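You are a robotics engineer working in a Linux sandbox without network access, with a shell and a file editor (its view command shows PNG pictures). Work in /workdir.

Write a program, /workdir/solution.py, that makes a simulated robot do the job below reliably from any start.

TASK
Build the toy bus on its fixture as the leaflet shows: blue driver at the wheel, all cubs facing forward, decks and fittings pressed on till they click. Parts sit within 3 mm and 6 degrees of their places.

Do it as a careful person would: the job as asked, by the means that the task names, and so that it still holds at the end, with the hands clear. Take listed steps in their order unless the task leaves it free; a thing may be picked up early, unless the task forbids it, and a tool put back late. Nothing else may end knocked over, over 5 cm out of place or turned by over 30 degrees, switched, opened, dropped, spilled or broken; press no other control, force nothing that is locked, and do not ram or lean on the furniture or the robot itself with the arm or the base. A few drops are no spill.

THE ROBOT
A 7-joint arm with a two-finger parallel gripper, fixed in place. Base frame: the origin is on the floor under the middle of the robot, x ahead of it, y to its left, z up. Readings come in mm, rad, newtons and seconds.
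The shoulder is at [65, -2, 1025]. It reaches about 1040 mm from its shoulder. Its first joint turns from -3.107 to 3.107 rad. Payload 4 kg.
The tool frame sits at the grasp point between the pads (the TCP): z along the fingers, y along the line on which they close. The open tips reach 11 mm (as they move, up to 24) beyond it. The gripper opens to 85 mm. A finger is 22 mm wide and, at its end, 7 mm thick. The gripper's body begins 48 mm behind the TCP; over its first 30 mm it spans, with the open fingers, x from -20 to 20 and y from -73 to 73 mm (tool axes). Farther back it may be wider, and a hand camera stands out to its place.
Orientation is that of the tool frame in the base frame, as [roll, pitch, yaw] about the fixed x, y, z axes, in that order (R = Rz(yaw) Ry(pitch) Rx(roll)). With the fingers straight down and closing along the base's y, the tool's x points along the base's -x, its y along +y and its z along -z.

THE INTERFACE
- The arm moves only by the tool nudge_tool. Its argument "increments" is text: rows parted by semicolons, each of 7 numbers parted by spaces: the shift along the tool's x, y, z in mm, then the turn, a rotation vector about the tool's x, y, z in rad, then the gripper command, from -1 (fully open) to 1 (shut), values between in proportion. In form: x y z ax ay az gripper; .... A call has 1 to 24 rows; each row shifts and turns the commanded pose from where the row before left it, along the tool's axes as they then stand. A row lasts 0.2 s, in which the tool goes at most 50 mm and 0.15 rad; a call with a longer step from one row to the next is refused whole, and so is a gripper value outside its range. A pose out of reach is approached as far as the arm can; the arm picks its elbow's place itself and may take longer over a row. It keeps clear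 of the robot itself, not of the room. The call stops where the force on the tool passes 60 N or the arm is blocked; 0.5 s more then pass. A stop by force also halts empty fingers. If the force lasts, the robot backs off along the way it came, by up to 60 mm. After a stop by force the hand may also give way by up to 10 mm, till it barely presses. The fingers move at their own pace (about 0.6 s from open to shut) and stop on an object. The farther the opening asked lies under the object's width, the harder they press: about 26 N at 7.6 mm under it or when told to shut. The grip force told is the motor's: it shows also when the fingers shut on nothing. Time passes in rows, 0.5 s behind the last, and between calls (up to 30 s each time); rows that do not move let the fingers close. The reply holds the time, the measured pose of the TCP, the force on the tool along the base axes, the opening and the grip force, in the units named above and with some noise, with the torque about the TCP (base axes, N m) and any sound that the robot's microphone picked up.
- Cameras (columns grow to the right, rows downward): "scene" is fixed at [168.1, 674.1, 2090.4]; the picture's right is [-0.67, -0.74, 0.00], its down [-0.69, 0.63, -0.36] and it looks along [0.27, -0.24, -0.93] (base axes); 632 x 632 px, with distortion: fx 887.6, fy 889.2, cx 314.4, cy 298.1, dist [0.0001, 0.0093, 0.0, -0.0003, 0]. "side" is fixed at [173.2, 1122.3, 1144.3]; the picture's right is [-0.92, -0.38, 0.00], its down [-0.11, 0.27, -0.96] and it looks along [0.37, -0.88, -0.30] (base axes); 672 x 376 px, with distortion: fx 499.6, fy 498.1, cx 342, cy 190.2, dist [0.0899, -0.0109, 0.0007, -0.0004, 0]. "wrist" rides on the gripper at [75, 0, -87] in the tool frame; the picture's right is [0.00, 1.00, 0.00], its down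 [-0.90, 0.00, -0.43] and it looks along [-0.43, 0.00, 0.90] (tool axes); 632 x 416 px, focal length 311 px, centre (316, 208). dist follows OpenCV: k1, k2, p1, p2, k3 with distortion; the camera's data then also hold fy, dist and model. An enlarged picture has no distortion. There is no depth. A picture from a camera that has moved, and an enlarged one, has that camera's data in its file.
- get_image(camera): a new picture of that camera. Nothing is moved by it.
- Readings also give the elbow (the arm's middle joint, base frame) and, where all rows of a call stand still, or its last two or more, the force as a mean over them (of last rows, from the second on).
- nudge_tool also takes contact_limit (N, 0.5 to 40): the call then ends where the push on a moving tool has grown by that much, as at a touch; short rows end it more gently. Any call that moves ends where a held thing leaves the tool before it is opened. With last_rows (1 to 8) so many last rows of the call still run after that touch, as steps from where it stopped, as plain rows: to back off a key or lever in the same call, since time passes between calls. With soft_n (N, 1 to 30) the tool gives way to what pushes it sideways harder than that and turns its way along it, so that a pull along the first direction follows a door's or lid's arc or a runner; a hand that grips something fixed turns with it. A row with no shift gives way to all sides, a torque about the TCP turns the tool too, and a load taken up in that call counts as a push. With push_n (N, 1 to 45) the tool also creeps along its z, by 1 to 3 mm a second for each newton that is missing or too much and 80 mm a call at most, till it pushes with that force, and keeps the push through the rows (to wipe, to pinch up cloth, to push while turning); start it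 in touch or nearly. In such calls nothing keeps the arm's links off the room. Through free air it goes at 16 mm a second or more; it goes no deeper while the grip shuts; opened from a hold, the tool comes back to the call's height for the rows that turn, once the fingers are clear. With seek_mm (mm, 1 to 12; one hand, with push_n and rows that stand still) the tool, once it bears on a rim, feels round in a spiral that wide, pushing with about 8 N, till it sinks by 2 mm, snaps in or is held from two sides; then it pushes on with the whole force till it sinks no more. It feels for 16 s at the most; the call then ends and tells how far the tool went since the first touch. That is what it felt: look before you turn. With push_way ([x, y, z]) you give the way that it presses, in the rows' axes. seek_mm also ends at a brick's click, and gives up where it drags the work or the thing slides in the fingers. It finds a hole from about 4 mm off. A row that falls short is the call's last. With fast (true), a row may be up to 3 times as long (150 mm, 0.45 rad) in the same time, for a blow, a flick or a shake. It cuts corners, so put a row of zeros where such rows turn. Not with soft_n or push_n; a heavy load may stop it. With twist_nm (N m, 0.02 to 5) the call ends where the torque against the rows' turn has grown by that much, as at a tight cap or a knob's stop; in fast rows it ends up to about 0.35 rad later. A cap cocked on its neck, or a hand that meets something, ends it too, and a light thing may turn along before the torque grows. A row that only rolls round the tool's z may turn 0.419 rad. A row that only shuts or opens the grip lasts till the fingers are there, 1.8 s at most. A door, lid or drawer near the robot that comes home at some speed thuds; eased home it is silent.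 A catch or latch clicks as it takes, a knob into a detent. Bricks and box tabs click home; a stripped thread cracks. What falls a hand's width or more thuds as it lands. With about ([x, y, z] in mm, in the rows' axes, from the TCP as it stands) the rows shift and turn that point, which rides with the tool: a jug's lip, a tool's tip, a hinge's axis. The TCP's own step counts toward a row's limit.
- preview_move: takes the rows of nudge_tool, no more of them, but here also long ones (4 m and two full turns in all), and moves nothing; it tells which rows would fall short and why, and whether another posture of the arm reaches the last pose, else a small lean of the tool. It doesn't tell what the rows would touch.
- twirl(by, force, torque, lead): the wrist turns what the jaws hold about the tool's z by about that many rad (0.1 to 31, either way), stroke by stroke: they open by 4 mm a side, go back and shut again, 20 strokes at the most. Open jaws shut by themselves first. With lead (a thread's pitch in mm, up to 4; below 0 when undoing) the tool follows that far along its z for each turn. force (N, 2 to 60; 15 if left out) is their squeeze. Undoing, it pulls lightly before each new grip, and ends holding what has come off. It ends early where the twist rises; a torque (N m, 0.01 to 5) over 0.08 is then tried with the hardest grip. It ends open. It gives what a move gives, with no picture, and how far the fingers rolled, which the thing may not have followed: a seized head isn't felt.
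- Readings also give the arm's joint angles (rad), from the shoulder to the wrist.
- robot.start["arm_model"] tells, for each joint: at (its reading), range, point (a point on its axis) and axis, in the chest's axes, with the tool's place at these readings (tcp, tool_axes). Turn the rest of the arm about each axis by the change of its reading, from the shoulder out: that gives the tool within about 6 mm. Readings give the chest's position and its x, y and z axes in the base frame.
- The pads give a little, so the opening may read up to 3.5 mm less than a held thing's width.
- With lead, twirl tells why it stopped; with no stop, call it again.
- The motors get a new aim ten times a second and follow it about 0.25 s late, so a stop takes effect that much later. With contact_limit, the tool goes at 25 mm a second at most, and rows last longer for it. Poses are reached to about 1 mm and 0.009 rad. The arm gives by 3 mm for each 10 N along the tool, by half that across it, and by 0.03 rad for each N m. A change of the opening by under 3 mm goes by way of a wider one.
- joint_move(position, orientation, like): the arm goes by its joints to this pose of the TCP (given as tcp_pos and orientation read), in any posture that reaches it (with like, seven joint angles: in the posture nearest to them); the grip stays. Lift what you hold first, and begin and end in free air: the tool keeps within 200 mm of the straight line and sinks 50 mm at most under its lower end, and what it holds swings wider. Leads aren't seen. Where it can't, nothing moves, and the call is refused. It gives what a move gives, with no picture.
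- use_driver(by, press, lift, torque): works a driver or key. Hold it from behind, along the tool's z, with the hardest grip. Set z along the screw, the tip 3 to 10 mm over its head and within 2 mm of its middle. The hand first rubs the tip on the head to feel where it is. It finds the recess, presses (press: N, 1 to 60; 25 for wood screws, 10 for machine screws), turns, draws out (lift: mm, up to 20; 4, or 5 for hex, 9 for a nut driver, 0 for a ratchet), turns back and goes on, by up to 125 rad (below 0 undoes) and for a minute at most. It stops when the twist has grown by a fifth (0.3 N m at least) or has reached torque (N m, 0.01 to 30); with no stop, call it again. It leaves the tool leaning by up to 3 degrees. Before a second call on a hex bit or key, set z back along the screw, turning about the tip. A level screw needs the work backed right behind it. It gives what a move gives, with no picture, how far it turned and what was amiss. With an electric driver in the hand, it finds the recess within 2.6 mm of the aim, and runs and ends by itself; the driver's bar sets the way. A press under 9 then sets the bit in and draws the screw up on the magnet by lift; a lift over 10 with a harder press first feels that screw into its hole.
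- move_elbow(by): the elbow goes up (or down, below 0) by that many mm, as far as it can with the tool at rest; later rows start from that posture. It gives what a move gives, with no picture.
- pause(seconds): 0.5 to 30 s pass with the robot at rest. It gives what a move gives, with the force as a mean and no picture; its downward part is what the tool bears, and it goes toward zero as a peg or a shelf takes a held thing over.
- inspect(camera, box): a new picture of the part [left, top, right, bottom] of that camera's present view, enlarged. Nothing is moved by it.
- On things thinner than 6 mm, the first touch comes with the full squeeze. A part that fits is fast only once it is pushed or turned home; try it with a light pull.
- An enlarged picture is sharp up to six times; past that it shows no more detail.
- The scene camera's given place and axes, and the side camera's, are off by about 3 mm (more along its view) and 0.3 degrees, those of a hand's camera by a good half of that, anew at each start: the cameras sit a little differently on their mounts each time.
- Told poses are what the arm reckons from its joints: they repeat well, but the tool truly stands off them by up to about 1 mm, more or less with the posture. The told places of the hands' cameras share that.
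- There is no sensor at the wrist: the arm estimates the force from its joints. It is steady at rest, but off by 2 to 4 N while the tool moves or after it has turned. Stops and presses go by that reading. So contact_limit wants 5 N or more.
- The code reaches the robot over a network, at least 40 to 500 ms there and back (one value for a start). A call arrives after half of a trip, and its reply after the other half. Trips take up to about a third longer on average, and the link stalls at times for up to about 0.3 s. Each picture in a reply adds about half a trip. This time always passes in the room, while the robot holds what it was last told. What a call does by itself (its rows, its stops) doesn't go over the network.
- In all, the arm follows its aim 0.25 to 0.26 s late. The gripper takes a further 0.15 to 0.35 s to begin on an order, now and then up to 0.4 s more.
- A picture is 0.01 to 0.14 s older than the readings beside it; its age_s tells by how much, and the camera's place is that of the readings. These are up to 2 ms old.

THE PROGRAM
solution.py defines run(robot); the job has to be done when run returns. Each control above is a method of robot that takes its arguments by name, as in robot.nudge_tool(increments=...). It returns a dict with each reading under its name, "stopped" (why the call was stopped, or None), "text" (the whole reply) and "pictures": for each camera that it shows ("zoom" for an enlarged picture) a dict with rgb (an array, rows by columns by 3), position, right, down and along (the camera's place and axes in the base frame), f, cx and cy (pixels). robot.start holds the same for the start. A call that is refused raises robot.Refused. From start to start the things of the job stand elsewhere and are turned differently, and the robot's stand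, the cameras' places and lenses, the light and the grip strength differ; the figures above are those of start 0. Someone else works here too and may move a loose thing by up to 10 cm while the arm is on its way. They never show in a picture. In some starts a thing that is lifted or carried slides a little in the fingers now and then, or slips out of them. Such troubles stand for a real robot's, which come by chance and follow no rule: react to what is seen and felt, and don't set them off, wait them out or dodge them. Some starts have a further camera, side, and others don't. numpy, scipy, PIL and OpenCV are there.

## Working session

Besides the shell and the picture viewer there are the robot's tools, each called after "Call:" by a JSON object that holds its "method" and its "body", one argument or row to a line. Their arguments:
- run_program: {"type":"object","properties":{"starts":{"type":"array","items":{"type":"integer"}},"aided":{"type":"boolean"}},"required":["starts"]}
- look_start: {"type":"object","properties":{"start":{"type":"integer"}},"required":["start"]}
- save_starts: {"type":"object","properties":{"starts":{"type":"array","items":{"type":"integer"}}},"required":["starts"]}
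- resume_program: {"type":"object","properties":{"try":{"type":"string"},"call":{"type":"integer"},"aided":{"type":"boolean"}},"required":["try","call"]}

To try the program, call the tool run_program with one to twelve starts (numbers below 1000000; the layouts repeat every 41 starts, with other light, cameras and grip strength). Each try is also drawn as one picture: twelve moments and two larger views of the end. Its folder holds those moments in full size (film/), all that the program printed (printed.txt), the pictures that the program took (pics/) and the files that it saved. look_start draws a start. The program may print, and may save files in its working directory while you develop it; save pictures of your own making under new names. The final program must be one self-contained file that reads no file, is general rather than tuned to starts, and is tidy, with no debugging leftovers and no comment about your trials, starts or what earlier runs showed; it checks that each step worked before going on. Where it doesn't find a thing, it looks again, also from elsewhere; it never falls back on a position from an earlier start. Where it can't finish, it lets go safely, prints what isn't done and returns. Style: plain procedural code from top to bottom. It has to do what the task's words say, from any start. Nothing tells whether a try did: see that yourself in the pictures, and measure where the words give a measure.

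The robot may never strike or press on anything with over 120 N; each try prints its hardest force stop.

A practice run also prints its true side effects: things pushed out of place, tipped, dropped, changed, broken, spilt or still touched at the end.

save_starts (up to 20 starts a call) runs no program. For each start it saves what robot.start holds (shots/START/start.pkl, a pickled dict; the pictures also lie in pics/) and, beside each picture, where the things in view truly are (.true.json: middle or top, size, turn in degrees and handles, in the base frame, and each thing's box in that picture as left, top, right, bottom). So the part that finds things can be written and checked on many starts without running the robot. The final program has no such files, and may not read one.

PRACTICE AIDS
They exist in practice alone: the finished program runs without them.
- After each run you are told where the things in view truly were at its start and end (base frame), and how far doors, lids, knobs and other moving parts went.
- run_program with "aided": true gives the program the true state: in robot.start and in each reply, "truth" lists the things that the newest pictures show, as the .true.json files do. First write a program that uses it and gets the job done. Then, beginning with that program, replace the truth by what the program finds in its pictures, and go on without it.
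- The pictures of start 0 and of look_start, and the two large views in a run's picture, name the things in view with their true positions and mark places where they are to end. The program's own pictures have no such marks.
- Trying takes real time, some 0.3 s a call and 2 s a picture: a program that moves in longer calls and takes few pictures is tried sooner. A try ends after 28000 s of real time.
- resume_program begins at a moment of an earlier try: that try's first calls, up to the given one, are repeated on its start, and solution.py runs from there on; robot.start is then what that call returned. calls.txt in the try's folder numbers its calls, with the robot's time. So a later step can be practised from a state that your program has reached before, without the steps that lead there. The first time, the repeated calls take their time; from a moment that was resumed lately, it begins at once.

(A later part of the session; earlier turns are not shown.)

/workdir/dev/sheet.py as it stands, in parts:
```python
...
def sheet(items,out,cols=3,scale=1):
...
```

```bash
cd /workdir; ls runs/011_start17 runs/011_start17/film; head -c 9000 runs/011_start17/printed.txt; echo; sed -n 1,40p runs/011_start17/calls.txt | cut -c1-220; cat dev/p0.py dev/p1.py dev/pall.sh dev/sheet.py
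```

```text
runs/011_start17:
calls.txt
dbg.pkl
film
film.png
pics
printed.txt
solution.py

runs/011_start17/film:
00_0s.png
01_46s.png
02_86s.png
03_125s.png
04_177s.png
05_255s.png
06_320s.png
07_451s.png
08_621s.png
09_766s.png
10_901s.png
11_1017s.png
mount [-0.96  0.65  2.23  0.    0.19  0.03] table 741.20 fixture [600.83 139.93 741.2 ] -89.91
STEP 0 ('chassis', None, 'fixture', (0, 0, 15.7)) call 21 t=31 cpu 12 J [ -6.  47. -39.  76.  30.  68. 114.]
  fit[26] look_over chassis a=0.64 d= [ 0.99 -0.15  0.84 -0.   -0.   -0.08]
  fit[26] look_over lower deck a=0.95 d= [ 1.66 -0.4   0.   -0.    0.   -0.23]
  pick chassis [498.74 456.26 741.76] yaw 122.1 tilt 0 w 52 64 room 6.0 to [600.83 139.93 756.9 ] {}
  fit[29] reach_for chassis a=0.73 d= [ 0.02 -0.08  0.   -0.   -0.   -0.02]
  held w=52.1 f=20.8
  fit[35] look_in_hand chassis a=0.46 d= [ 0.15  0.29  0.23  2.07 -0.1   0.03]
  first short 0.0 J [ -0.  52. -27.  83.  28.  50.  55.]
    0 dz 3.8 xy -0.3 0.1 r [ 0. -0.  0.] F [0.7 0.6 1.2] w 52.1 
    1 dz 3.4 xy -0.5 -0.1 r [0.  0.1 0. ] F [-0.3  0.5  1.4] w 52.1 
    2 dz 1.2 xy -0.6 -0.4 r [-0.1  0.1  0.1] F [-0.9 -0.3  1.2] w 52.1 
    3 dz 1.1 xy -0.7 -0.4 r [-0.2  0.1  0.1] F [-3.1 -1.3  4.3] w 52.1 
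    4 dz 1.1 xy -0.7 -0.4 r [-0.2  0.1  0.1] F [-1.9 -1.4  6.3] w 52.1 
    back dz 1.2 xy -0.7 -0.4 r [-0.2  0.1  0.1] F [-2.3 -0.7  1.8] w 52.1 
  fit[52] fit_on chassis a=0.63 d= [ 0.52  0.25  0.58  0.21 -0.38  0.14]
  fit[52] fit_on fixture a=0.85 d= [ 0.03 -0.07  0.    0.    0.    0.05]
  VERIFY [-0.29  0.59  0.58  0.38  0.21  0.14] rel [-0.36  0.56 16.28]
STEP 1 ('ballast', None, 'chassis', (0, 0, 8)) call 52 t=79 cpu 13 J [ 21.  43.  12.  78.  -9.  61. -83.]
  fit[57] look_over ballast a=0.72 d= [-0.32  0.29  0.13 -0.   -0.   -0.51]
  pick ballast [485.44  37.52 741.14] yaw 13.4 tilt 0 w 23.8 35.8 room 6.1 to [601.42 140.22 764.9 ] {}
  fit[60] reach_for ballast a=0.71 d= [ 0.12 -0.31 -0.    0.   -0.   -0.12]
  held w=24.0 f=20.9
  fit[66] look_in_hand ballast a=0.67 d= [-0.3  -0.2  -0.02  0.35  1.08  0.18]
  first short 0.0 J [ -1.  53. -31.  80.  31.  56.  53.]
    0 dz 3.2 xy 0.0 0.0 r [-0.1 -0.1  0. ] F [-0.1  1.1  1.5] w 24.0 
    1 dz 1.6 xy 0.0 0.4 r [ 0.1 -0.1 -0.1] F [0.2 0.4 0.4] w 24.0 
    2 dz 1.5 xy 0.1 0.2 r [ 0.1  0.  -0.1] F [-1.6  0.2  1.3] w 24.0 
    3 dz 0.6 xy 0.4 0.3 r [ 0.2 -0.1 -0.1] F [-1.6  1.   2.2] w 24.0 
    4 dz 0.4 xy 0.4 0.3 r [-0.1 -0.1 -0.1] F [-1.4  1.4  5. ] w 24.0 
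    5 dz 0.4 xy 0.4 0.3 r [ 0.2 -0.2 -0.1] F [-4.1  1.1  7.4] w 24.0 
    6 dz 0.3 xy 0.6 0.3 r [-0.1 -0.3 -0.2] F [-2.8  0.8  7.8] w 24.0 
    7 dz 0.1 xy 0.6 0.2 r [ 0.1 -0.3 -0.2] F [-5.3  0.4  9.7] w 24.0 
    8 dz -0.2 xy 0.5 0.2 r [-0.1 -0.3 -0.1] F [-4.2  1.1 10.6] w 24.0 
    9 dz -0.2 xy 0.6 0.2 r [-0.1 -0.3 -0.1] F [-4.7  1.4 12.7] w 24.0 
    back dz -0.1 xy 0.2 0.4 r [ 0.1 -0.2 -0.1] F [-0.7  1.9  1. ] w 24.0 
  fit[87] fit_on ballast a=0.82 d= [ 0.26 -0.61  0.32 -0.54  2.01  0.07]
  fit[87] fit_on chassis a=0.54 d= [-0.09 -0.21  0.13  0.   -0.   -0.01]
  VERIFY [-0.67 -0.03  0.33  2.01  0.53  0.07] rel [0.46 0.12 8.2 ]
STEP 2 ('wheel set', None, 'chassis', (-52, 0, -5)) call 87 t=126 cpu 14 J [ 19.  44.   9.  78.  -7.  58. -84.]
  fit[92] look_over wheel set a=0.73 d= [-1.13  0.1   0.31  0.   -0.   -0.29]
  fit[92] look_over wheel set a=0.82 d= [-1.3   0.17  0.   -0.    0.   -0.05]
  pick wheel set [515.61 -64.26 744.47] yaw 90.0 tilt 0 w 75.8 85.0 room 4.6 to [601.21 192.22 751.9 ] {}
  fit[96] reach_for wheel set a=0.76 d= [ 0.23  0.14 -0.    0.   -0.    0.1 ]
  held w=76.1 f=21.4
  fit[103] look_in_hand wheel set a=0.61 d= [ 0.2  -0.12  0.28 -0.23 -1.61 -0.22]
  first short 0.0 J [  3.  56. -32.  77.  30.  55.  50.]
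    0 dz 4.3 xy 0.2 -0.8 r [-0.1 -0.2 -0. ] F [-1.1  0.3  0.6] w 76.1 
    1 dz 3.2 xy -0.0 -0.8 r [-0.1 -0.2 -0. ] F [ 0.5  1.6 -0.4] w 76.1 
    2 dz 1.8 xy 0.1 -0.6 r [-0.1 -0.2 -0. ] F [ 0.3  1.7 -0.8] w 76.1 
    3 dz 0.6 xy 0.1 -0.5 r [-0.1 -0.2 -0. ] F [0.4 0.2 0.2] w 76.1 
    4 dz 0.2 xy -0.0 -0.3 r [ 0.1 -0.2 -0. ] F [ 0.3 -0.1  1. ] w 76.1 
    5 dz 0.1 xy -0.1 0.1 r [ 0.2 -0.2 -0. ] F [ 0.5 -0.4  3. ] w 76.1 
    6 dz 0.1 xy -0.2 0.1 r [ 0.2 -0.2 -0. ] F [-0.7 -0.9  5.2] w 76.1 
    7 dz 0.1 xy -0.4 0.2 r [ 0.2 -0.1 -0. ] F [-0.3 -0.3  5.4] w 76.1 
    8 dz 0.0 xy -0.4 0.3 r [ 0.2 -0.1 -0. ] F [-1.2 -0.4  7.1] w 76.1 
    9 dz -0.1 xy -0.5 0.4 r [ 0.3 -0.1 -0. ] F [-3.1 -0.8 11.7] w 76.1 
    10 dz -0.1 xy -0.5 0.3 r [ 0.2 -0.1  0.1] F [-2.9 -0.1 12.2] w 76.1 
    11 dz -0.2 xy -0.6 0.4 r [ 0.2 -0.1  0.1] F [-3.8 -0.8 14.3] w 76.1 
    back dz 0.0 xy -0.1 -0.7 r [ 0.1 -0.2 -0. ] F [ 0.3  1.4 -0.7] w 76.1 
  fit[128] fit_on wheel set a=0.66 d= [-0.06 -0.54  0.34 -0.14 -0.04 -0.14]
  fit[128] fit_on chassis a=0.53 d= [ 0.02 -0.18  0.53  0.    0.    0.19]
  VERIFY [ 0.59 -0.05  0.34  0.04 -0.14 -0.14] rel [-51.59   0.11  -5.19]
STEP 3 ('wheel set', None, 'chassis', (52, 0, -5)) call 128 t=185 cpu 15 J [ 23.  45.   6.  74.  -6.  61. -85.]
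  fit[133] look_over wheel set a=0.77 d= [ 0.05  0.22  0.49  0.   -0.   -0.03]
  fit[133] look_over pillar a=0.62 d= [-1.25  0.83  0.   -0.    0.    0.15]
  pick wheel set [ 515.67 -126.13  744.66] yaw -90.0 tilt 0 w 75.8 85.0 room 4.6 to [601.62  88.22 751.9 ] {}
  fit[136] reach_for wheel set a=0.77 d= [ 0.06 -0.01 -0.    0.   -0.    0.06]
  held w=76.1 f=20.4
  fit[143] look_in_hand wheel set a=0.60 d= [ 0.27 -0.07  0.3  -0.37 -1.02 -0.43]
  first short 0.0 J [ -9.  54. -33.  82.  32.  54.  57.]
    0 dz 3.5 xy 0.6 0.1 r [ 0.1 -0.  -0.1] F [-0.8 -0.7 -0.6] w 76.1 
    1 dz 2.2 xy 0.5 0.3 r [ 0.1 -0.1 -0.1] F [-1.  -1.1  0.1] w 76.1 
    2 dz 1.0 xy 0.4 0.0 r [ 0.1 -0.1 -0.1] F [-0.2 -0.8  1.4] w 76.1 
    3 dz 0.4 xy 0.3 -0.1 r [ 0.  -0.1 -0.1] F [ 1.  -0.4  1.7] w 76.1 
    4 dz 0.2 xy 0.3 -0.2 r [-0.1 -0.1 -0.1] F [0.4 0.1 4.5] w 76.1 
    5 dz 0.1 xy 0.4 -0.3 r [-0.2  0.  -0.1] F [-0.5 -0.7  6.2] w 76.1 
    6 dz -0.0 xy 0.4 -0.4 r [-0.3  0.   0. ] F [-1.9 -1.1  8.2] w 76.1 
    7 dz -0.0 xy 0.4 -0.4 r [-0.4  0.   0. ] F [-2.8 -0.7 10.2] w 76.1 
    8 dz -0.0 xy 0.4 -0.4 r [-0.4  0.   0. ] F [-3.7 -0.9 12. ] w 76.1 
    9 dz -0.1 xy 0.4 -0.5 r [-0.4  0.   0. ] F [-4.6 -1.4 13.4] w 76.1 
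    back dz 0.2 xy 0.2 -0.0 r [-0.2 -0.  -0.1] F [-0.3 -1.1 -0.2] w 76.1 
  fit[166] fit_on wheel set a=0.71 d= [ 0.66 -0.38  0.22 -0.06 -0.08 -0.37]
  fit[166] fit_on chassis a=0.60 d= [-0.35 -0.04  0.18  0.   -0.   -0.06]
  VERIFY [-0.41 -0.69  0.22 -0.08  0.06 -0.37] rel [52.36  1.09 -4.96]
STEP 4 ('lower deck', None, 'chassis', (0, 0, 8)) call 166 t=242 cpu 16 J [ 14.  42.   8.  80.  -7.  58. -84.]
  fit[171] look_over lower deck a=0.67 d= [-1.   -0.68  0.27  0.   -0.    0.16]
  fit[171] look_over upper deck a=0.89 d= [ 0.56 -1.43  0.   -0.   -0.   -0.1 ]
  pick lower deck [613.46 429.28 741.2 ] yaw -90.3 tilt 0 w 52 64 room 6.0 to [601.42 140.22 764.9 ] {}
  fit[174] reach_for lower deck a=0.67 d= [-0.1   0.53  0.    0.   -0.    0.06]
  held w=52.1 f=21.1
  fit[180] look_in_hand lower deck a=0.57 d= [-0.27 -0.5   0.2  -0.13 -0.13  0.06]
  first short 0.0 J [ -4.  54. -35.  79.  33.  57.  52.]
    0 dz 3.3 xy 0.3 -0.1 r [-0.1  0.2  0. ] F [-1.8 -0.6  0.6] w 52.1 
    1 dz 2.1 xy 0.1 -0.3 r [0.  0.2 0. ] F [-0.5 -0.3  0.4] w 52.1 
    2 dz 1.5 xy 0.3 -0.6 r [0.  0.2 0. ] F [-0.2  0.5  1.4] w 52.1 
    3 dz 1.3 xy 0.3 -0.7 r [0.  0.2 0. ] F [0.  0.8 2.6] w 52.1 
    [190] heard: snap
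    4 dz 0.1 xy 0.3 -0.7 r [ 0.  -0.1 -0.1] F [-1.4  0.4  4.1] w 52.1 snap
    5 dz 0.1 xy 0.2 -0.7 r [ 0.  -0.1  0. ] F [-3.3 -0.5  6.3] w 52.1 
    back dz 0.1 xy 0.2 -0.7 r [-0.1 -0.1  0. ] F [-2.5  0.   2.7] w 52.1 
  fit[199] fit_on lower deck a=0.60 d= [ 0.04 -0.49  0.27  0.28  0.37 -0.01]
  fit[199] fit_on chassis a=0.00 d= [0. 0. 0. 0. 0. 0.]
  VERIFY [ 0.39 -0.09  0.27 -0.37  0.28 -0.01] rel [ 0.39 -0.09  8.27]
STEP 5 ('steering wheel', None, 'lower deck', (41, 0, 30)) call 199 t=288 cpu 17 J [ 16.  42.   3.  76.  -2.  63. -88.]
  fit[204] look_over steering wheel a=0.72 d= [ 0.09  0.16  0.26 -0.   -0.    0.85]
  pick steering wheel [470.92 182.14 741.61] yaw 116.0 tilt 0 w 19 31 room 6.0 to [601.49  98.83 794.9 ] {}
  fit[207] reach_for steering wheel a=0.86 d= [ 0.22  0.14 -0.   -0.   -0.    0.01]
  held w=18.5 f=20.7
  fit[213] look_in_hand steering wheel a=0.82 d= [-0.42  0.58  0.01 -0.06 -0.52  1.11]
  first short 0.0 J [  1.  45. -17.  82.  15.  54. -21.]
    0 dz 4.0 xy 0.1 -0.1 r [-0.1  0.3 -0.1] F [ 0.3  0.2 -0.2] w 18.5 
    1 dz 2.7 xy 0.1 -0.0 r [-0.1  0.3 -0.1] F [-0.7  0.  -0.3] w 18.5 
    2 dz 1.2 xy 0.2 -0.1 r [-0.1  0.3 -0.1] F [0.6 1.3 0.1] w 18.5 
    3 dz 1.0 xy 0.2 0.0 r [ 0.   0.4 -0.1] F [0.8 0.9 0.7] w 18.5 
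    [221] heard: snap
    4 dz 0.3 xy 0.7 -0.2 r [0.2 0.  0. ] F [-1.9  0.8  3. ] w 18.5 snap
    5 dz 0.3 xy 0.4 -0.3 r [0.1 0.1 0. ] F [-2.7  0.3  5.4] w 18.5 
    6 dz 0.2 xy 0.5 -0.3 r [-0.   0.2  0. ] F [-2.   0.4  6.6] w 18.5 
    back dz 0.3 xy 0.5 -0.3 r [-0.   0.2  0. ] F [0.6 1.8 0. ] w 18.5 
  fit[231] fit_on steering wheel a=0.91 d= [-0.19  0.29  0.95 -0.07 -0.15  0.18]
  fit[231] fit_on lower deck a=0.71 d= [-0.22  0.31  0.26 -0.   -0.    0.03]
  VERIFY [ 0.29 -0.16  0.95 -0.01  0.16  0.18] rel [41.02  0.03 30.69]
STEP 6 ('cub', 'green', 'lower deck', (-52, 0, 18)) call 231 t=334 c
1 4.2 s nudge_tool
2 4.3 s get_image
3 4.5 s inspect
4 4.6 s inspect
5 4.8 s inspect
6 4.9 s inspect
7 5.1 s inspect
8 5.2 s inspect
9 5.4 s inspect
10 5.6 s inspect
11 5.7 s inspect
12 16.7 s nudge_tool
13 21.1 s nudge_tool
14 21.2 s inspect
15 24.5 s nudge_tool
16 24.6 s inspect
17 27.9 s nudge_tool
18 28.0 s inspect
19 31.2 s nudge_tool
20 31.3 s inspect
21 31.5 s inspect
22 35.0 s nudge_tool
23 35.0 s inspect
24 40.5 s nudge_tool
25 41.3 s nudge_tool
26 41.4 s inspect
27 43.1 s nudge_tool
28 45.8 s nudge_tool
29 45.9 s inspect
30 47.0 s nudge_tool
31 49.8 s nudge_tool
32 51.2 s nudge_tool
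33 52.2 s nudge_tool
34 57.6 s nudge_tool
35 57.7 s inspect
36 58.8 s nudge_tool
37 59.6 s nudge_tool
38 62.6 s nudge_tool
39 63.6 s nudge_tool
40 64.4 s nudge_tool
import sys,time,pickle,glob,json
for f in sorted(glob.glob('/workdir/src/*.py')): exec(open(f).read())
np.set_printoptions(precision=2,suppress=True,linewidth=160)
sys.path.insert(0,'/workdir/dev')
from sheet import sheet
exec(open('/workdir/dev/p0.py').read())
W=pickle.load(open('/workdir/dev/worlds.pkl','rb'))
for s in map(int,sys.argv[1:]):
    w=W[s]; things=[dict(t) for t in w['things']]
    for t,v in zip(things,w['votes']): t['votes']=v
    STATE.clear(); STATE.update({'things':things,'table':740.,'shoulder':np.array([65,-2,1025.]),'hand length':309.5,'held':None,'table view':w['top'],'table mask':np.unpackbits(w['table'])[:w['shape'][0]*w['shape'][1]].reshape(w['shape'])})
    log=[]; t0=time.time(); fx=the('fixture')
    for kind,shirt,sup,place in STEPS:
        for c in loose_things() if kind=='pillar' else []:
            if c['kind'] not in DECKS and np.linalg.norm(c['T'][:3,3]-fx['T'][:3,3])<150 and not stays_in_reach(c,[]):
                mp=moving_plan(c,others(c)); log.append('PRE %s %s'%(c['kind'],bool(mp)))
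                if mp: c['T']=mp['goal']
        th=min((t for t in loose_things() if t['kind']==kind),key=lambda t:(shirt and -int(t['votes'][shirt]>=max(t['votes'].values())) or 0,np.linalg.norm(t['T'][:3,3]-fx['T'][:3,3])))
        goal=the(sup)['T']@pose(place)
        for attempt in range(5):
            plan=fitting_plan(th,goal,others(th))
            if plan:
                if plan['pose'][2,2]>-.99: log.append('%s^%.0f'%(kind[:4],180-lean_of(plan['pose'])))
                break
            ideal=fitting_plan(th,goal,fixed_things())
            cands=(in_the_way(th,ideal) if ideal else [])+[th]
            mp=moving_plan(th,fixed_things())
            if mp: cands+=in_the_way(th,mp)
            for c in cands:
                mp=moving_plan(c,others(c))
                if mp:
                    log.append('%s: MOVE %s %s>%s tilt %.0f'%(kind,'self' if c is th else c['kind'],c['T'][:2,3].round().astype(int).tolist(),mp['goal'][:2,3].round().astype(int).tolist(),180-lean_of(mp['pose']))); c['T']=mp['goal']; break
            else:
                mp=raking_plan(th,others(th))
                if mp:
                    log.append('RAKE %s %.0f tilt %.0f'%(kind,np.linalg.norm(mp['goal'][:3,3]-th['T'][:3,3]),180-lean_of(mp['pose']))); th['T']=mp['goal']; continue
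                log.append('!!STUCK %s %s yaw %.0f'%(kind,th['T'][:2,3].round(),yaw_of(th['T']))); break
        th['T']=goal; th['built']=True
    print(s,'%.0fs'%(time.time()-t0),'; '.join(log))
cd /workdir; export OMP_NUM_THREADS=1; (python3 dev/p1.py 0 1 2 3 4 5 6 7 8 9 > /tmp/a.txt 2>&1 &  python3 dev/p1.py 10 11 12 13 14 15 16 17 18 19 > /tmp/b.txt 2>&1; wait); cat /tmp/a.txt /tmp/b.txt
import numpy as np, cv2
def sheet(items,out,cols=3,scale=1):
    ims=[cv2.resize(im[:,:,::-1].copy(),None,fx=scale,fy=scale,interpolation=cv2.INTER_AREA if scale<1 else cv2.INTER_CUBIC) for _,im in items]
    H=max(i.shape[0] for i in ims)+2; W=max(i.shape[1] for i in ims)+2
    rows=(len(ims)+cols-1)//cols
    M=np.zeros((rows*H,cols*W,3),np.uint8)
    for i,((k,_),im) in enumerate(zip(items,ims)):
        cv2.putText(im,str(k),(5,15),0,0.5,(0,255,255))
        M[i//cols*H:i//cols*H+im.shape[0],i%cols*W:i%cols*W+im.shape[1]]=im
    cv2.imwrite(out,M)
```

View /workdir/start0/pics/000_scene.png

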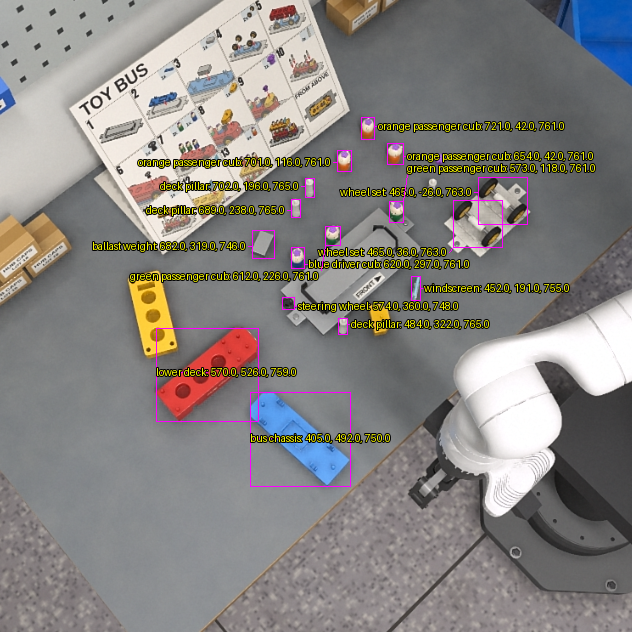

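```bash
cd /workdir; grep -v "^    [0-9]* dz" runs/011_start17/printed.txt | tail -n +72 | cut -c1-170 | head -150; grep -n -A22 "pick windscreen" runs/011_start17/printed.txt | cut -c1-150
```

```text
  fit[231] fit_on lower deck a=0.71 d= [-0.22  0.31  0.26 -0.   -0.    0.03]
  VERIFY [ 0.29 -0.16  0.95 -0.01  0.16  0.18] rel [41.02  0.03 30.69]
STEP 6 ('cub', 'green', 'lower deck', (-52, 0, 18)) call 231 t=334 cpu 18 J [  18.   41.   14.   78.  -10.   62. -126.]
  fit[236] look_over cub a=0.63 d= [-0.86 -0.62  0.37 -0.   -0.    0.29]
  fit[236] look_over cub a=0.72 d= [-0.78 -0.65  0.    0.    0.    0.1 ]
  fit[236] look_over pillar a=0.59 d= [-0.96 -0.66 -0.   -0.   -0.    0.01]
  pick cub [699.36  55.71 741.4 ] yaw -162.3 tilt 0 w 25.2 37.2 room 5.7 to [601.13 191.83 782.9 ] {'blue': 0.0, 'green': 1.42, 'orange': 0.0}
  fit[239] reach_for cub a=0.77 d= [ 0.02 -0.11  0.   -0.   -0.    0.31]
  held w=25.2 f=21.5
  fit[245] look_in_hand cub a=0.65 d= [0.1  0.04 0.05 0.44 0.06 2.33]
  first short 0.0 J [  3.  52. -34.  75.  30.  62.  52.]
    back dz 0.5 xy -0.2 -0.1 r [-0.2 -0.1 -0. ] F [-1.6  0.5  2.5] w 25.2 
  fit[264] fit_on cub a=0.66 d= [ 0.34 -0.1   0.37  0.19 -0.13  2.58]
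  fit[264] fit_on lower deck a=0.64 d= [-0.03  0.28 -0.02 -0.   -0.   -0.11]
  VERIFY [0.03 0.36 0.38 0.13 0.19 2.58] rel [-51.68   0.3   18.39]
STEP 7 ('cub', 'green', 'lower deck', (-17, 0, 18)) call 264 t=383 cpu 23 J [ 21.  43.   3.  72.  -3.  65. -87.]
  fit[269] look_over cub a=0.64 d= [-0.95 -0.99  0.45 -0.   -0.    0.33]
  pick cub [780.4   36.06 741.5 ] yaw -1.1 tilt 12 w 25.2 37.2 room 5.7 to [601.27 156.83 782.9 ] {'blue': 0.0, 'green': 1.56, 'orange': 0.0}
  fit[272] reach_for cub a=0.72 d= [ 0.07  0.08  0.   -0.   -0.   -0.33]
  held w=25.2 f=20.9
  fit[278] look_in_hand cub a=0.58 d= [-0.19 -0.26  0.06 -0.66 -0.14  0.76]
  first short 0.0 J [  30.   49.   13.   74.    2.   61. -110.]
    back dz 0.7 xy -0.1 -0.2 r [-0.  -0.1  0. ] F [1.4 0.5 1.3] w 25.2 
  fit[296] fit_on cub a=0.64 d= [ 0.45  0.26  0.82  0.14 -0.11  0.84]
  fit[296] fit_on lower deck a=0.59 d= [0.02 0.03 0.42 0.   0.   0.05]
  VERIFY [-0.31  0.48  0.83  0.11  0.14  0.84] rel [-17.28   0.48  18.4 ]
STEP 8 ('cub', 'blue', 'lower deck', (18, 0, 18)) call 296 t=432 cpu 26 J [ -4.  49. -41.  73.  31.  69.  69.]
  fit[301] look_over cub a=0.69 d= [-0.29 -0.59  0.28 -0.   -0.    0.34]
  pick cub [697.16 157.87 741.25] yaw 95.4 tilt 0 w 25.2 37.2 room 5.7 to [601.4  121.83 782.9 ] {'blue': 1.61, 'green': 0.0, 'orange': 0.0}
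  fit[304] reach_for cub a=0.75 d= [ 0.17  0.13  0.   -0.   -0.    0.17]
  held w=25.2 f=21.2
  fit[311] look_in_hand cub a=0.61 d= [ 0.54  0.23  0.03 -0.43  0.29  4.48]
  first short 0.0 J [ -8.  53. -41.  78.  36.  63.  57.]
    back dz 0.3 xy 0.0 -0.1 r [-0.  -0.2  0.2] F [ 0.5 -1.4  1.8] w 25.2 
  fit[329] fit_on cub a=0.68 d= [ 0.09  0.01  0.51  0.38 -0.12  4.44]
  fit[329] fit_on lower deck a=0.69 d= [-0.22  0.25  0.17 -0.   -0.   -0.01]
  VERIFY [-0.15  0.08  0.51  0.12  0.38  4.44] rel [18.11  0.3  18.34]
STEP 9 ('bonnet', None, 'lower deck', (68.5, 0, 30)) call 329 t=482 cpu 31 J [ 12.  41.  -1.  77.   1.  62. -90.]
  fit[334] look_over bonnet a=0.68 d= [-0.74  1.05 -0.18  0.   -0.    0.39]
  fit[334] look_over pillar a=0.60 d= [ 0.2   0.17  0.   -0.    0.   -0.04]
  pick bonnet [ 409.71 -116.74  740.66] yaw -82.8 tilt 0 w 47.9 59.9 room 6.0 to [601.6   71.33 794.9 ] {}
  fit[337] reach_for bonnet a=0.66 d= [-0.06  0.1  -0.   -0.    0.   -0.02]
  held w=48.0 f=20.7
  fit[343] look_in_hand bonnet a=0.67 d= [-0.03  0.22 -0.02  0.16 -1.59  0.24]
  first short 0.0 J [ 11.  45.   4.  82.  -1.  53. -97.]
    [351] heard: snap
    back dz -0.1 xy -0.6 -0.6 r [ 0.   0.3 -0.1] F [-0.3  1.   2.5] w 48.0 
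  fit[360] fit_on bonnet a=0.71 d= [-0.43  0.03  0.3   0.82  0.05  0.1 ]
  fit[360] fit_on lower deck a=0.73 d= [-0.21  0.24  0.66 -0.   -0.   -0.09]
  VERIFY [-0.2  -0.43  0.3  -0.04  0.82  0.1 ] rel [68.54 -0.12 29.64]
STEP 10 ('flower', None, 'bonnet', (1.4, 0, 15)) call 360 t=528 cpu 32 J [-15.  47. -43.  77.  33.  68.  66.]
  fit[365] look_over flower a=0.53 d= [-1.54 -0.07  0.5   0.    0.   -0.9 ]
  fit[365] look_over pillar a=0.45 d= [-1.4   0.04  0.   -0.   -0.    0.11]
  pick flower [ 664.9  -213.14  741.64] yaw 42.2 tilt 0 w 17.7 29.7 room 5.7 to [601.17  70.12 809.9 ] {}
  fit[368] reach_for flower a=0.65 d= [ 0.12 -0.26  0.   -0.   -0.    0.67]
  held w=17.3 f=20.8
  fit[374] look_in_hand flower a=0.66 d= [-0.21 -0.11  0.02 -0.05 -0.06  0.66]
  first short 0.0 J [ -5.  45. -22.  81.  19.  58. -20.]
    [382] heard: snap
    back dz 0.8 xy 0.2 -0.1 r [-0.  -0.1  0.1] F [-0.5  0.5  0.9] w 17.3 
  fit[392] fit_on flower a=0.59 d= [ 0.06 -0.16  0.64  0.09 -0.06  0.51]
  fit[392] fit_on bonnet a=0.69 d= [ 0.12 -0.06  0.1   0.    0.    0.94]
  VERIFY [-0.08 -0.13  0.64 -0.   -0.11  0.51] rel [ 1.48 -0.08 15.54]
STEP 11 ('pillar', None, 'lower deck', (-76, -19, 30)) call 392 t=575 cpu 33 J [-20.  52. -56.  77.  43.  74. 105.]
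  fit[397] look_over pillar a=0.63 d= [ 0.32  0.17  0.23  0.   -0.   -1.05]
  fit[397] look_over cub a=0.89 d= [ 0.31 -0.1   0.    0.   -0.    0.24]
  pick pillar [653.64  20.57 741.47] yaw -0.9 tilt 0 w 11.6 23.6 room 5.8 to [582.04 215.75 794.9 ] {}
  fit[400] reach_for pillar a=0.67 d= [-0.1   0.14  0.   -0.   -0.   -0.07]
  held w=11.5 f=20.7
  fit[406] look_in_hand pillar a=0.63 d= [-0.05  0.02  0.03  0.29 -0.11  4.17]
  first short 0.0 J [ 13.  47. -18.  76.  16.  60. -59.]
    [415] heard: snap
    back dz 0.6 xy -0.3 0.2 r [ 0.2  0.  -0.1] F [-0.3  1.1  1.9] w 11.5 
  fit[425] fit_on pillar a=0.65 d= [ 0.07  0.32  0.6  -0.01 -0.02  1.27]
  fit[425] fit_on lower deck a=0.78 d= [ 0.12  0.19  0.28  0.    0.   -0.09]
  VERIFY [-0.09  0.32  0.6  -0.   -0.03  1.27] rel [-76.1  -19.15  30.32]
STEP 12 ('pillar', None, 'lower deck', (-76, 19, 30)) call 425 t=621 cpu 35 J [ -4.  54. -59.  72.  46.  78. 105.]
  fit[430] look_over pillar a=0.64 d= [-1.43 -0.35 -0.04 -0.   -0.    0.81]
  fit[430] look_over pillar a=0.83 d= [-1.56 -0.28 -0.    0.    0.   -0.14]
  pick pillar [ 666.   -135.15  741.16] yaw -3.1 tilt 0 w 11.6 23.6 room 5.8 to [620.04 215.9  794.9 ] {}
  fit[433] reach_for pillar a=0.62 d= [-0.17  0.    0.   -0.   -0.    0.07]
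  held w=11.3 f=21.2
  fit[439] look_in_hand pillar a=0.66 d= [0.13 0.21 0.03 0.28 0.3  6.84]
  first short 0.0 J [  5.  55. -36.  66.  31.  69.  -4.]
    [449] heard: snap
    back dz 0.6 xy 0.2 0.0 r [ 0.  -0.2 -0. ] F [0.1 1.6 1.3] w 11.3 
  fit[459] fit_on pillar a=0.63 d= [ 0.07 -0.46  1.01  0.09 -0.09  0.59]
  fit[459] fit_on lower deck a=0.62 d= [-0.3  -0.44 -0.09 -0.    0.   -0.31]
  VERIFY [-0.12 -0.42  1.01  0.03 -0.12  0.59] rel [-76.12  18.99  31.1 ]
STEP 13 ('pillar', None, 'lower deck', (44, -19, 30)) call 459 t=670 cpu 37 J [  20.   46.   -2.   63.    2.   71. -135.]
  fit[464] look_over pillar a=0.62 d= [ 0.08  0.1   0.32 -0.   -0.   -0.94]
  pick pillar [ 621.67 -190.3   741.57] yaw 4.5 tilt 0 w 11.6 23.6 room 5.2 to [582.5   95.75 794.9 ] {}
  fit[467] reach_for pillar a=0.71 d= [-0.08  0.14  0.   -0.   -0.   -0.11]
  held w=11.5 f=20.6
  fit[473] look_in_hand pillar a=0.64 d= [-0.03 -0.47  0.03 -0.68  0.3   6.17]
  first short 0.0 J [ -8.  46. -32.  84.  26.  58. -24.]
    [482] heard: snap
    back dz 0.7 xy -0.5 0.1 r [-0.1 -0.1 -0.1] F [-0.4 -0.7  2.3] w 11.5 
  fit[492] fit_on pillar a=0.67 d= [-0.73 -0.2   0.79  0.02  0.05 -0.4 ]
  fit[492] fit_on lower deck a=0.56 d= [-0.23 -0.31  0.56  0.    0.   -0.38]
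  VERIFY [-0.75  0.21  0.79  0.04  0.03 -0.4 ] rel [ 44.01 -19.23  30.23]
STEP 14 ('pillar', None, 'lower deck', (44, 19, 30)) call 492 t=719 cpu 39 J [-21.  54. -65.  79.  49.  77. 100.]
  fit[497] look_over pillar a=0.59 d= [-0.27 -0.19  0.18 -0.   -0.    2.94]
  pick pillar [ 450.95 -167.35  741.42] yaw 4.3 tilt 0 w 11.6 23.6 room 5.2 to [620.5  95.9 794.9] {}
  fit[500] reach_for pillar a=0.71 d= [ 0.17  0.3   0.   -0.   -0.   -0.01]
  held w=11.5 f=20.5
  fit[506] look_in_hand pillar a=0.68 d= [-0.1   0.26  0.02 -0.22  0.2   5.23]
  first short 0.0 J [ -7.  50. -33.  74.  27.  64. -23.]
    [515] heard: snap
    back dz 0.7 xy -0.3 -0.0 r [ 0.  -0.1  0.3] F [-0.2 -0.2  1.4] w 11.5 
  fit[525] fit_on pillar a=0.61 d= [-0.44 -0.09  0.66 -0.   -0.19  0.32]
  fit[525] fit_on lower deck a=0.60 d= [-0.26  0.37  0.16 -0.   -0.   -0.13]
  VERIFY [-0.36  0.1   0.67 -0.1  -0.16  0.32] rel [44.42 19.   30.5 ]
STEP 15 ('upper deck', None, 'lower deck', (-16, 0, 72)) call 525 t=766 cpu 40 J [   8.   42.   -2.   72.    1.   66. -135.]
  fit[530] look_over upper deck a=0.65 d= [-0.8   0.79  0.55  0.   -0.    0.22]
  pick upper deck [699.09 292.39 741.49] yaw -93.3 tilt 0 w 52 64 room 5.9 to [601.27 155.83 836.9 ] {}
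  fit[533] reach_for upper deck a=0.71 d= [-0.04  0.17 -0.    0.   -0.    0.02]
  held w=52.1 f=21.2
  fit[539] look_in_hand upper deck a=0.58 d= [-0.14  0.03  0.38  1.36  0.2  -0.16]
  first short 0.0 J [ -8.  53. -51.  76.  43.  69.  45.]
    [549] heard: snap
    back dz 0.2 xy -0.2 -1.6 r [-0.8  0.   0.1] F [-2.3  2.1  1.4] w 52.1 
  fit[558] fit_on upper deck a=0.71 d= [-0.52 -0.05  0.34  0.24 -0.    0.22]
  fit[558] fit_on lower deck a=0.92 d= [-0.29  0.38 -0.    0.   -0.   -0.08]
  VERIFY [ 0.01 -0.52  0.34  0.    0.24  0.22] rel [-15.61  -0.25  72.35]
STEP 16 ('windscreen', None, 'upper deck', (47.3, 0, 5)) call 558 t=811 cpu 42 J [  7.  40. -17.  69.  12.  72. -98.]
  fit[563] look_over windscreen a=0.71 d= [-0.32  1.04  0.35 -0.   -0.   -0.04]
  pick windscreen [378.3   93.32 741.4 ] yaw 145.5 tilt 0 w 3.7 15.7 room 5.8 to [601.12 108.51 841.9 ] {}
  fit[566] reach_for windscreen a=0.72 d= [ 0.1   0.04  0.   -0.   -0.   -0.19]
  held w=4.1 f=17.4
  fit[572] look_in_hand windscreen a=0.60 d= [ 0.13 -0.13  0.    0.57  2.07  0.52]
  first short 0.0 J [ -7.  48. -38.  73.  29.  70. -30.]
    back dz 3.1 xy 0.1 0.1 r [-0.1  0.   0. ] F [ 0.5 -0.8  2.6] w 4.1 
  fit[590] fit_on windscreen a=0.69 d= [-0.38 -0.21  2.73  0.25 -0.45  0.44]
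  fit[590] fit_on upper deck a=0.74 d= [-0.19 -0.28  0.11 -0.    0.   -0.04]
  VERIFY [-0.14  0.26  2.73 -0.46 -0.24  0.44] rel [47.16 -0.04  7.63]
STEP 17 ('cub', 'orange', 'upper deck', (-39, 0, 6)) call 590 t=856 cpu 43 J [-18.  55. -70.  71.  50.  85. 102.]
  fit[595] look_over cub a=0.65 d= [-0.48  0.18  0.39 -0.   -0.   -1.45]
  fit[595] look_over cub a=0.86 d= [-0.62 -1.18 -0.    0.   -0.    0.  ]
  pick cub [699.4   -8.64 741.42] yaw -86.5 tilt 0 w 25.2 37.2 room 5.7 to [600.45 194.81 842.9 ] {'blue': 0.0, 'green': 0.0, 'orange': 1.55}
  fit[598] reach_for cub a=0.75 d= [-0.08  0.01  0.    0.   -0.    0.52]
  held w=25.2 f=20.5
  fit[604] look_in_hand cub a=0.62 d= [ 0.49 -0.34  0.04  0.19  0.14  3.38]
  first short 0.0 J [ -6.  56. -59.  70.  47.  78.  44.]
    back dz -1.6 xy 0.2 0.3 r [-0.  -0.1 -0. ] F [ 1.3 -1.3  1.9] w 25.2 
  fit[626] fit_on cub a=0.65 d= [ 0.65 -0.57 -1.02  0.26 -0.15  3.05]
  fit[626] fit_on upper deck a=0.75 d= [ 0.19 -0.43  0.89 -0.    0.   -0.03]
  VERIFY [ 0.48  0.67 -1.02  0.15  0.25  3.05] rel [-38.96   0.46   4.08]
STEP 18 ('cub', 'orange', 'upper deck', (-6, 0, 6)) call 626 t=908 cpu 46 J [   7.   43.  -26.   65.   18.   75. -101.]
  fit[631] look_over cub a=0.63 d= [-0.62  0.38  0.17 -0.   -0.   -0.67]
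313:  pick windscreen [378.3   93.32 741.4 ] yaw 145.5 tilt 0 w 3.7 15.7 room 5.8 to [601.12 108.51 841.9 ] {}
314-  fit[566] reach_for windscreen a=0.72 d= [ 0.1   0.04  0.   -0.   -0.   -0.19]
315-  held w=4.1 f=17.4
316-  fit[572] look_in_hand windscreen a=0.60 d= [ 0.13 -0.13  0.    0.57  2.07  0.52]
317-  first short 0.0 J [ -7.  48. -38.  73.  29.  70. -30.]
318-    0 dz 3.4 xy 0.3 -0.6 r [0.1 0.  0. ] F [-0.1 -1.   0.9] w 4.1 
319-    1 dz 3.4 xy 0.2 -0.1 r [-0.1  0.1  0. ] F [ 1.3 -0.4  1.8] w 4.1 
320-    2 dz 3.1 xy 0.0 -0.1 r [-0.1  0.1  0. ] F [ 1.  -0.7  3.5] w 4.1 
321-    3 dz 3.0 xy 0.0 -0.3 r [-0.1  0.1  0. ] F [ 0.2 -0.8  5.4] w 4.1 
322-    4 dz 2.9 xy 0.0 -0.3 r [-0.2  0.1  0. ] F [ 0.6 -0.5  7.9] w 4.1 
323-    5 dz 2.8 xy 0.0 -0.5 r [-0.4  0.1  0. ] F [ 0.2 -1.   9.3] w 4.1 
324-    6 dz 2.8 xy 0.0 -0.7 r [-0.5  0.1  0. ] F [-0.7 -1.3 10.6] w 4.1 
325-    back dz 3.1 xy 0.1 0.1 r [-0.1  0.   0. ] F [ 0.5 -0.8  2.6] w 4.1 
326-  fit[590] fit_on windscreen a=0.69 d= [-0.38 -0.21  2.73  0.25 -0.45  0.44]
327-  fit[590] fit_on upper deck a=0.74 d= [-0.19 -0.28  0.11 -0.    0.   -0.04]
328-  VERIFY [-0.14  0.26  2.73 -0.46 -0.24  0.44] rel [47.16 -0.04  7.63]
329-STEP 17 ('cub', 'orange', 'upper deck', (-39, 0, 6)) call 590 t=856 cpu 43 J [-18.  55. -70.  71.  50.  85. 102.]
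330-  fit[595] look_over cub a=0.65 d= [-0.48  0.18  0.39 -0.   -0.   -1.45]
331-  fit[595] look_over cub a=0.86 d= [-0.62 -1.18 -0.    0.   -0.    0.  ]
332-  pick cub [699.4   -8.64 741.42] yaw -86.5 tilt 0 w 25.2 37.2 room 5.7 to [600.45 194.81 842.9 ] {'blue': 0.0, 'green': 0.0, 'orange': 1.55}
333-  fit[598] reach_for cub a=0.75 d= [-0.08  0.01  0.    0.   -0.    0.52]
334-  held w=25.2 f=20.5
335-  fit[604] look_in_hand cub a=0.62 d= [ 0.49 -0.34  0.04  0.19  0.14  3.38]
```

```bash
cd /workdir; ls pics | head -30; ls runs/002_start0/pics runs/003_start0/pics runs/004_start0/pics | head -120; tail -n 5 runs/011_start17/calls.txt
```

```text
runs/002_start0/pics:
000_scene.json
000_scene.png
000_side.json
000_side.png
000_wrist.json
000_wrist.png
001_zoom.json
001_zoom.png
002_zoom.json
002_zoom.png
003_zoom.json
003_zoom.png
004_zoom.json
004_zoom.png
005_zoom.json
005_zoom.png
006_zoom.json
006_zoom.png
007_zoom.json
007_zoom.png
008_zoom.json
008_zoom.png
009_zoom.json
009_zoom.png
010_zoom.json
010_zoom.png
011_zoom.json
011_zoom.png

runs/003_start0/pics:
000_scene.json
000_scene.png
000_side.json
000_side.png
000_wrist.json
000_wrist.png
004_wrist.json
004_wrist.png
005_zoom.json
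005_zoom.png

runs/004_start0/pics:
000_scene.json
000_scene.png
000_side.json
000_side.png
000_wrist.json
000_wrist.png
003_zoom.json
003_zoom.png
006_zoom.json
006_zoom.png
008_zoom.json
008_zoom.png
010_zoom.json
010_zoom.png
013_zoom.json
013_zoom.png
015_zoom.json
015_zoom.png
017_zoom.json
017_zoom.png
020_zoom.json
020_zoom.png
022_zoom.json
022_zoom.png
024_zoom.json
024_zoom.png
027_zoom.json
027_zoom.png
029_zoom.json
029_zoom.png
031_zoom.json
031_zoom.png
034_zoom.json
034_zoom.png
036_zoom.json
036_zoom.png
038_zoom.json
038_zoom.png
041_zoom.json
041_zoom.png
043_zoom.json
043_zoom.png
045_zoom.json
045_zoom.png
048_zoom.json
048_zoom.png
050_zoom.json
050_zoom.png
053_zoom.json
053_zoom.png
055_zoom.json
055_zoom.png
057_zoom.json
057_zoom.png
060_zoom.json
060_zoom.png
062_zoom.json
062_zoom.png
064_zoom.json
064_zoom.png
066_zoom.json
066_zoom.png
069_zoom.json
069_zoom.png
071_zoom.json
071_zoom.png
073_zoom.json
073_zoom.png
076_zoom.json
076_zoom.png
078_zoom.json
078_zoom.png
080_zoom.json
080_zoom.png
083_zoom.json
083_zoom.png
085_zoom.json
696 1010.1 s nudge_tool
697 1010.2 s inspect
698 1015.6 s nudge_tool
699 1016.5 s nudge_tool
700 1016.5 s inspect
```

```bash
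cd /workdir; cat > /tmp/s.py <<'E'
import sys,glob,cv2
sys.path.insert(0,'/workdir/dev')
from sheet import sheet
fs=sorted(glob.glob('/workdir/runs/004_start0/pics/*_zoom.png'))[:24]
sheet([(f[-12:],cv2.imread(f)[:,:,::-1]) for f in fs],'/workdir/dev/m1.png',6,0.4)
E
python3 /tmp/s.py
```

```text
(no output)
```

View /workdir/dev/m1.png

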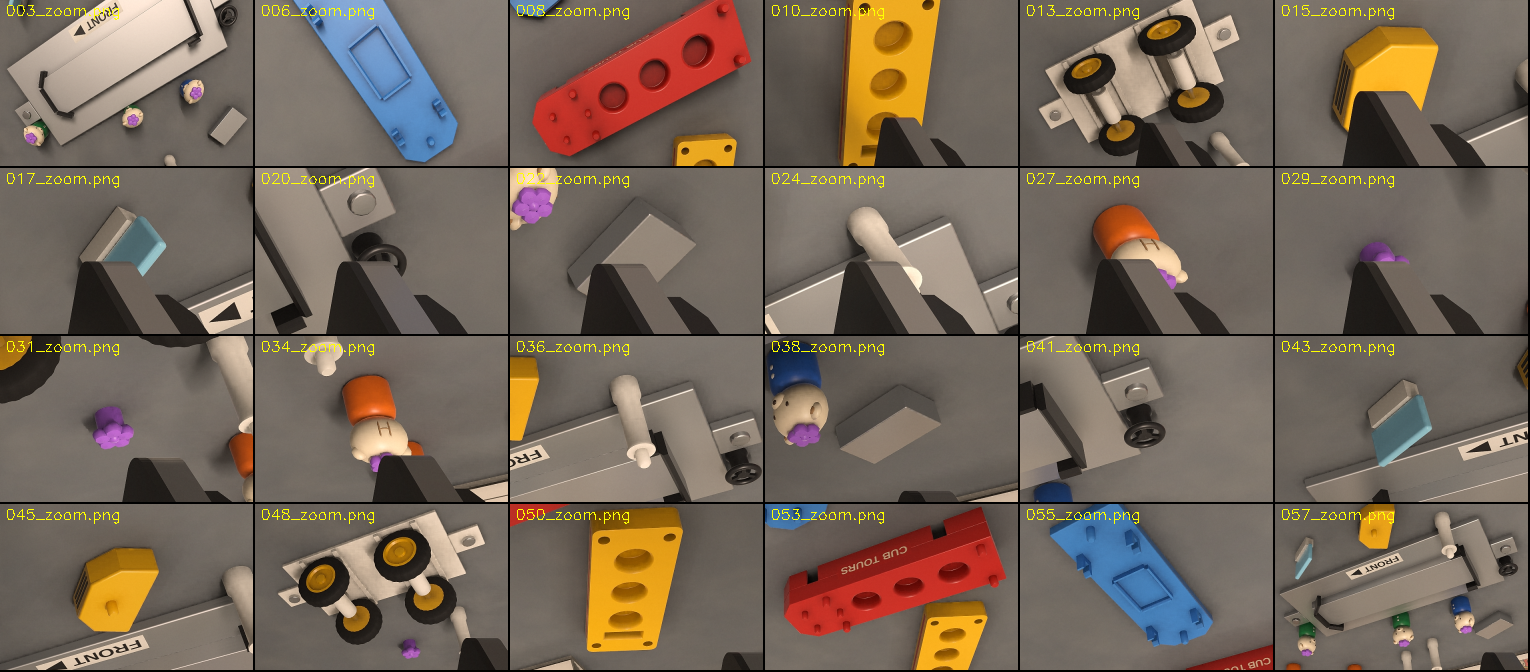

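```bash
cd /workdir; cat > /tmp/s.py <<'E'
import sys,glob,cv2
sys.path.insert(0,'/workdir/dev')
from sheet import sheet
fs=sorted(glob.glob('/workdir/runs/002_start0/pics/*_zoom.png'))+sorted(glob.glob('/workdir/runs/003_start0/pics/*_zoom.png'))
sheet([(f[-12:],cv2.imread(f)[:,:,::-1]) for f in fs],'/workdir/dev/m1.png',4,0.6)
E
python3 /tmp/s.py
```

```text
(no output)
```

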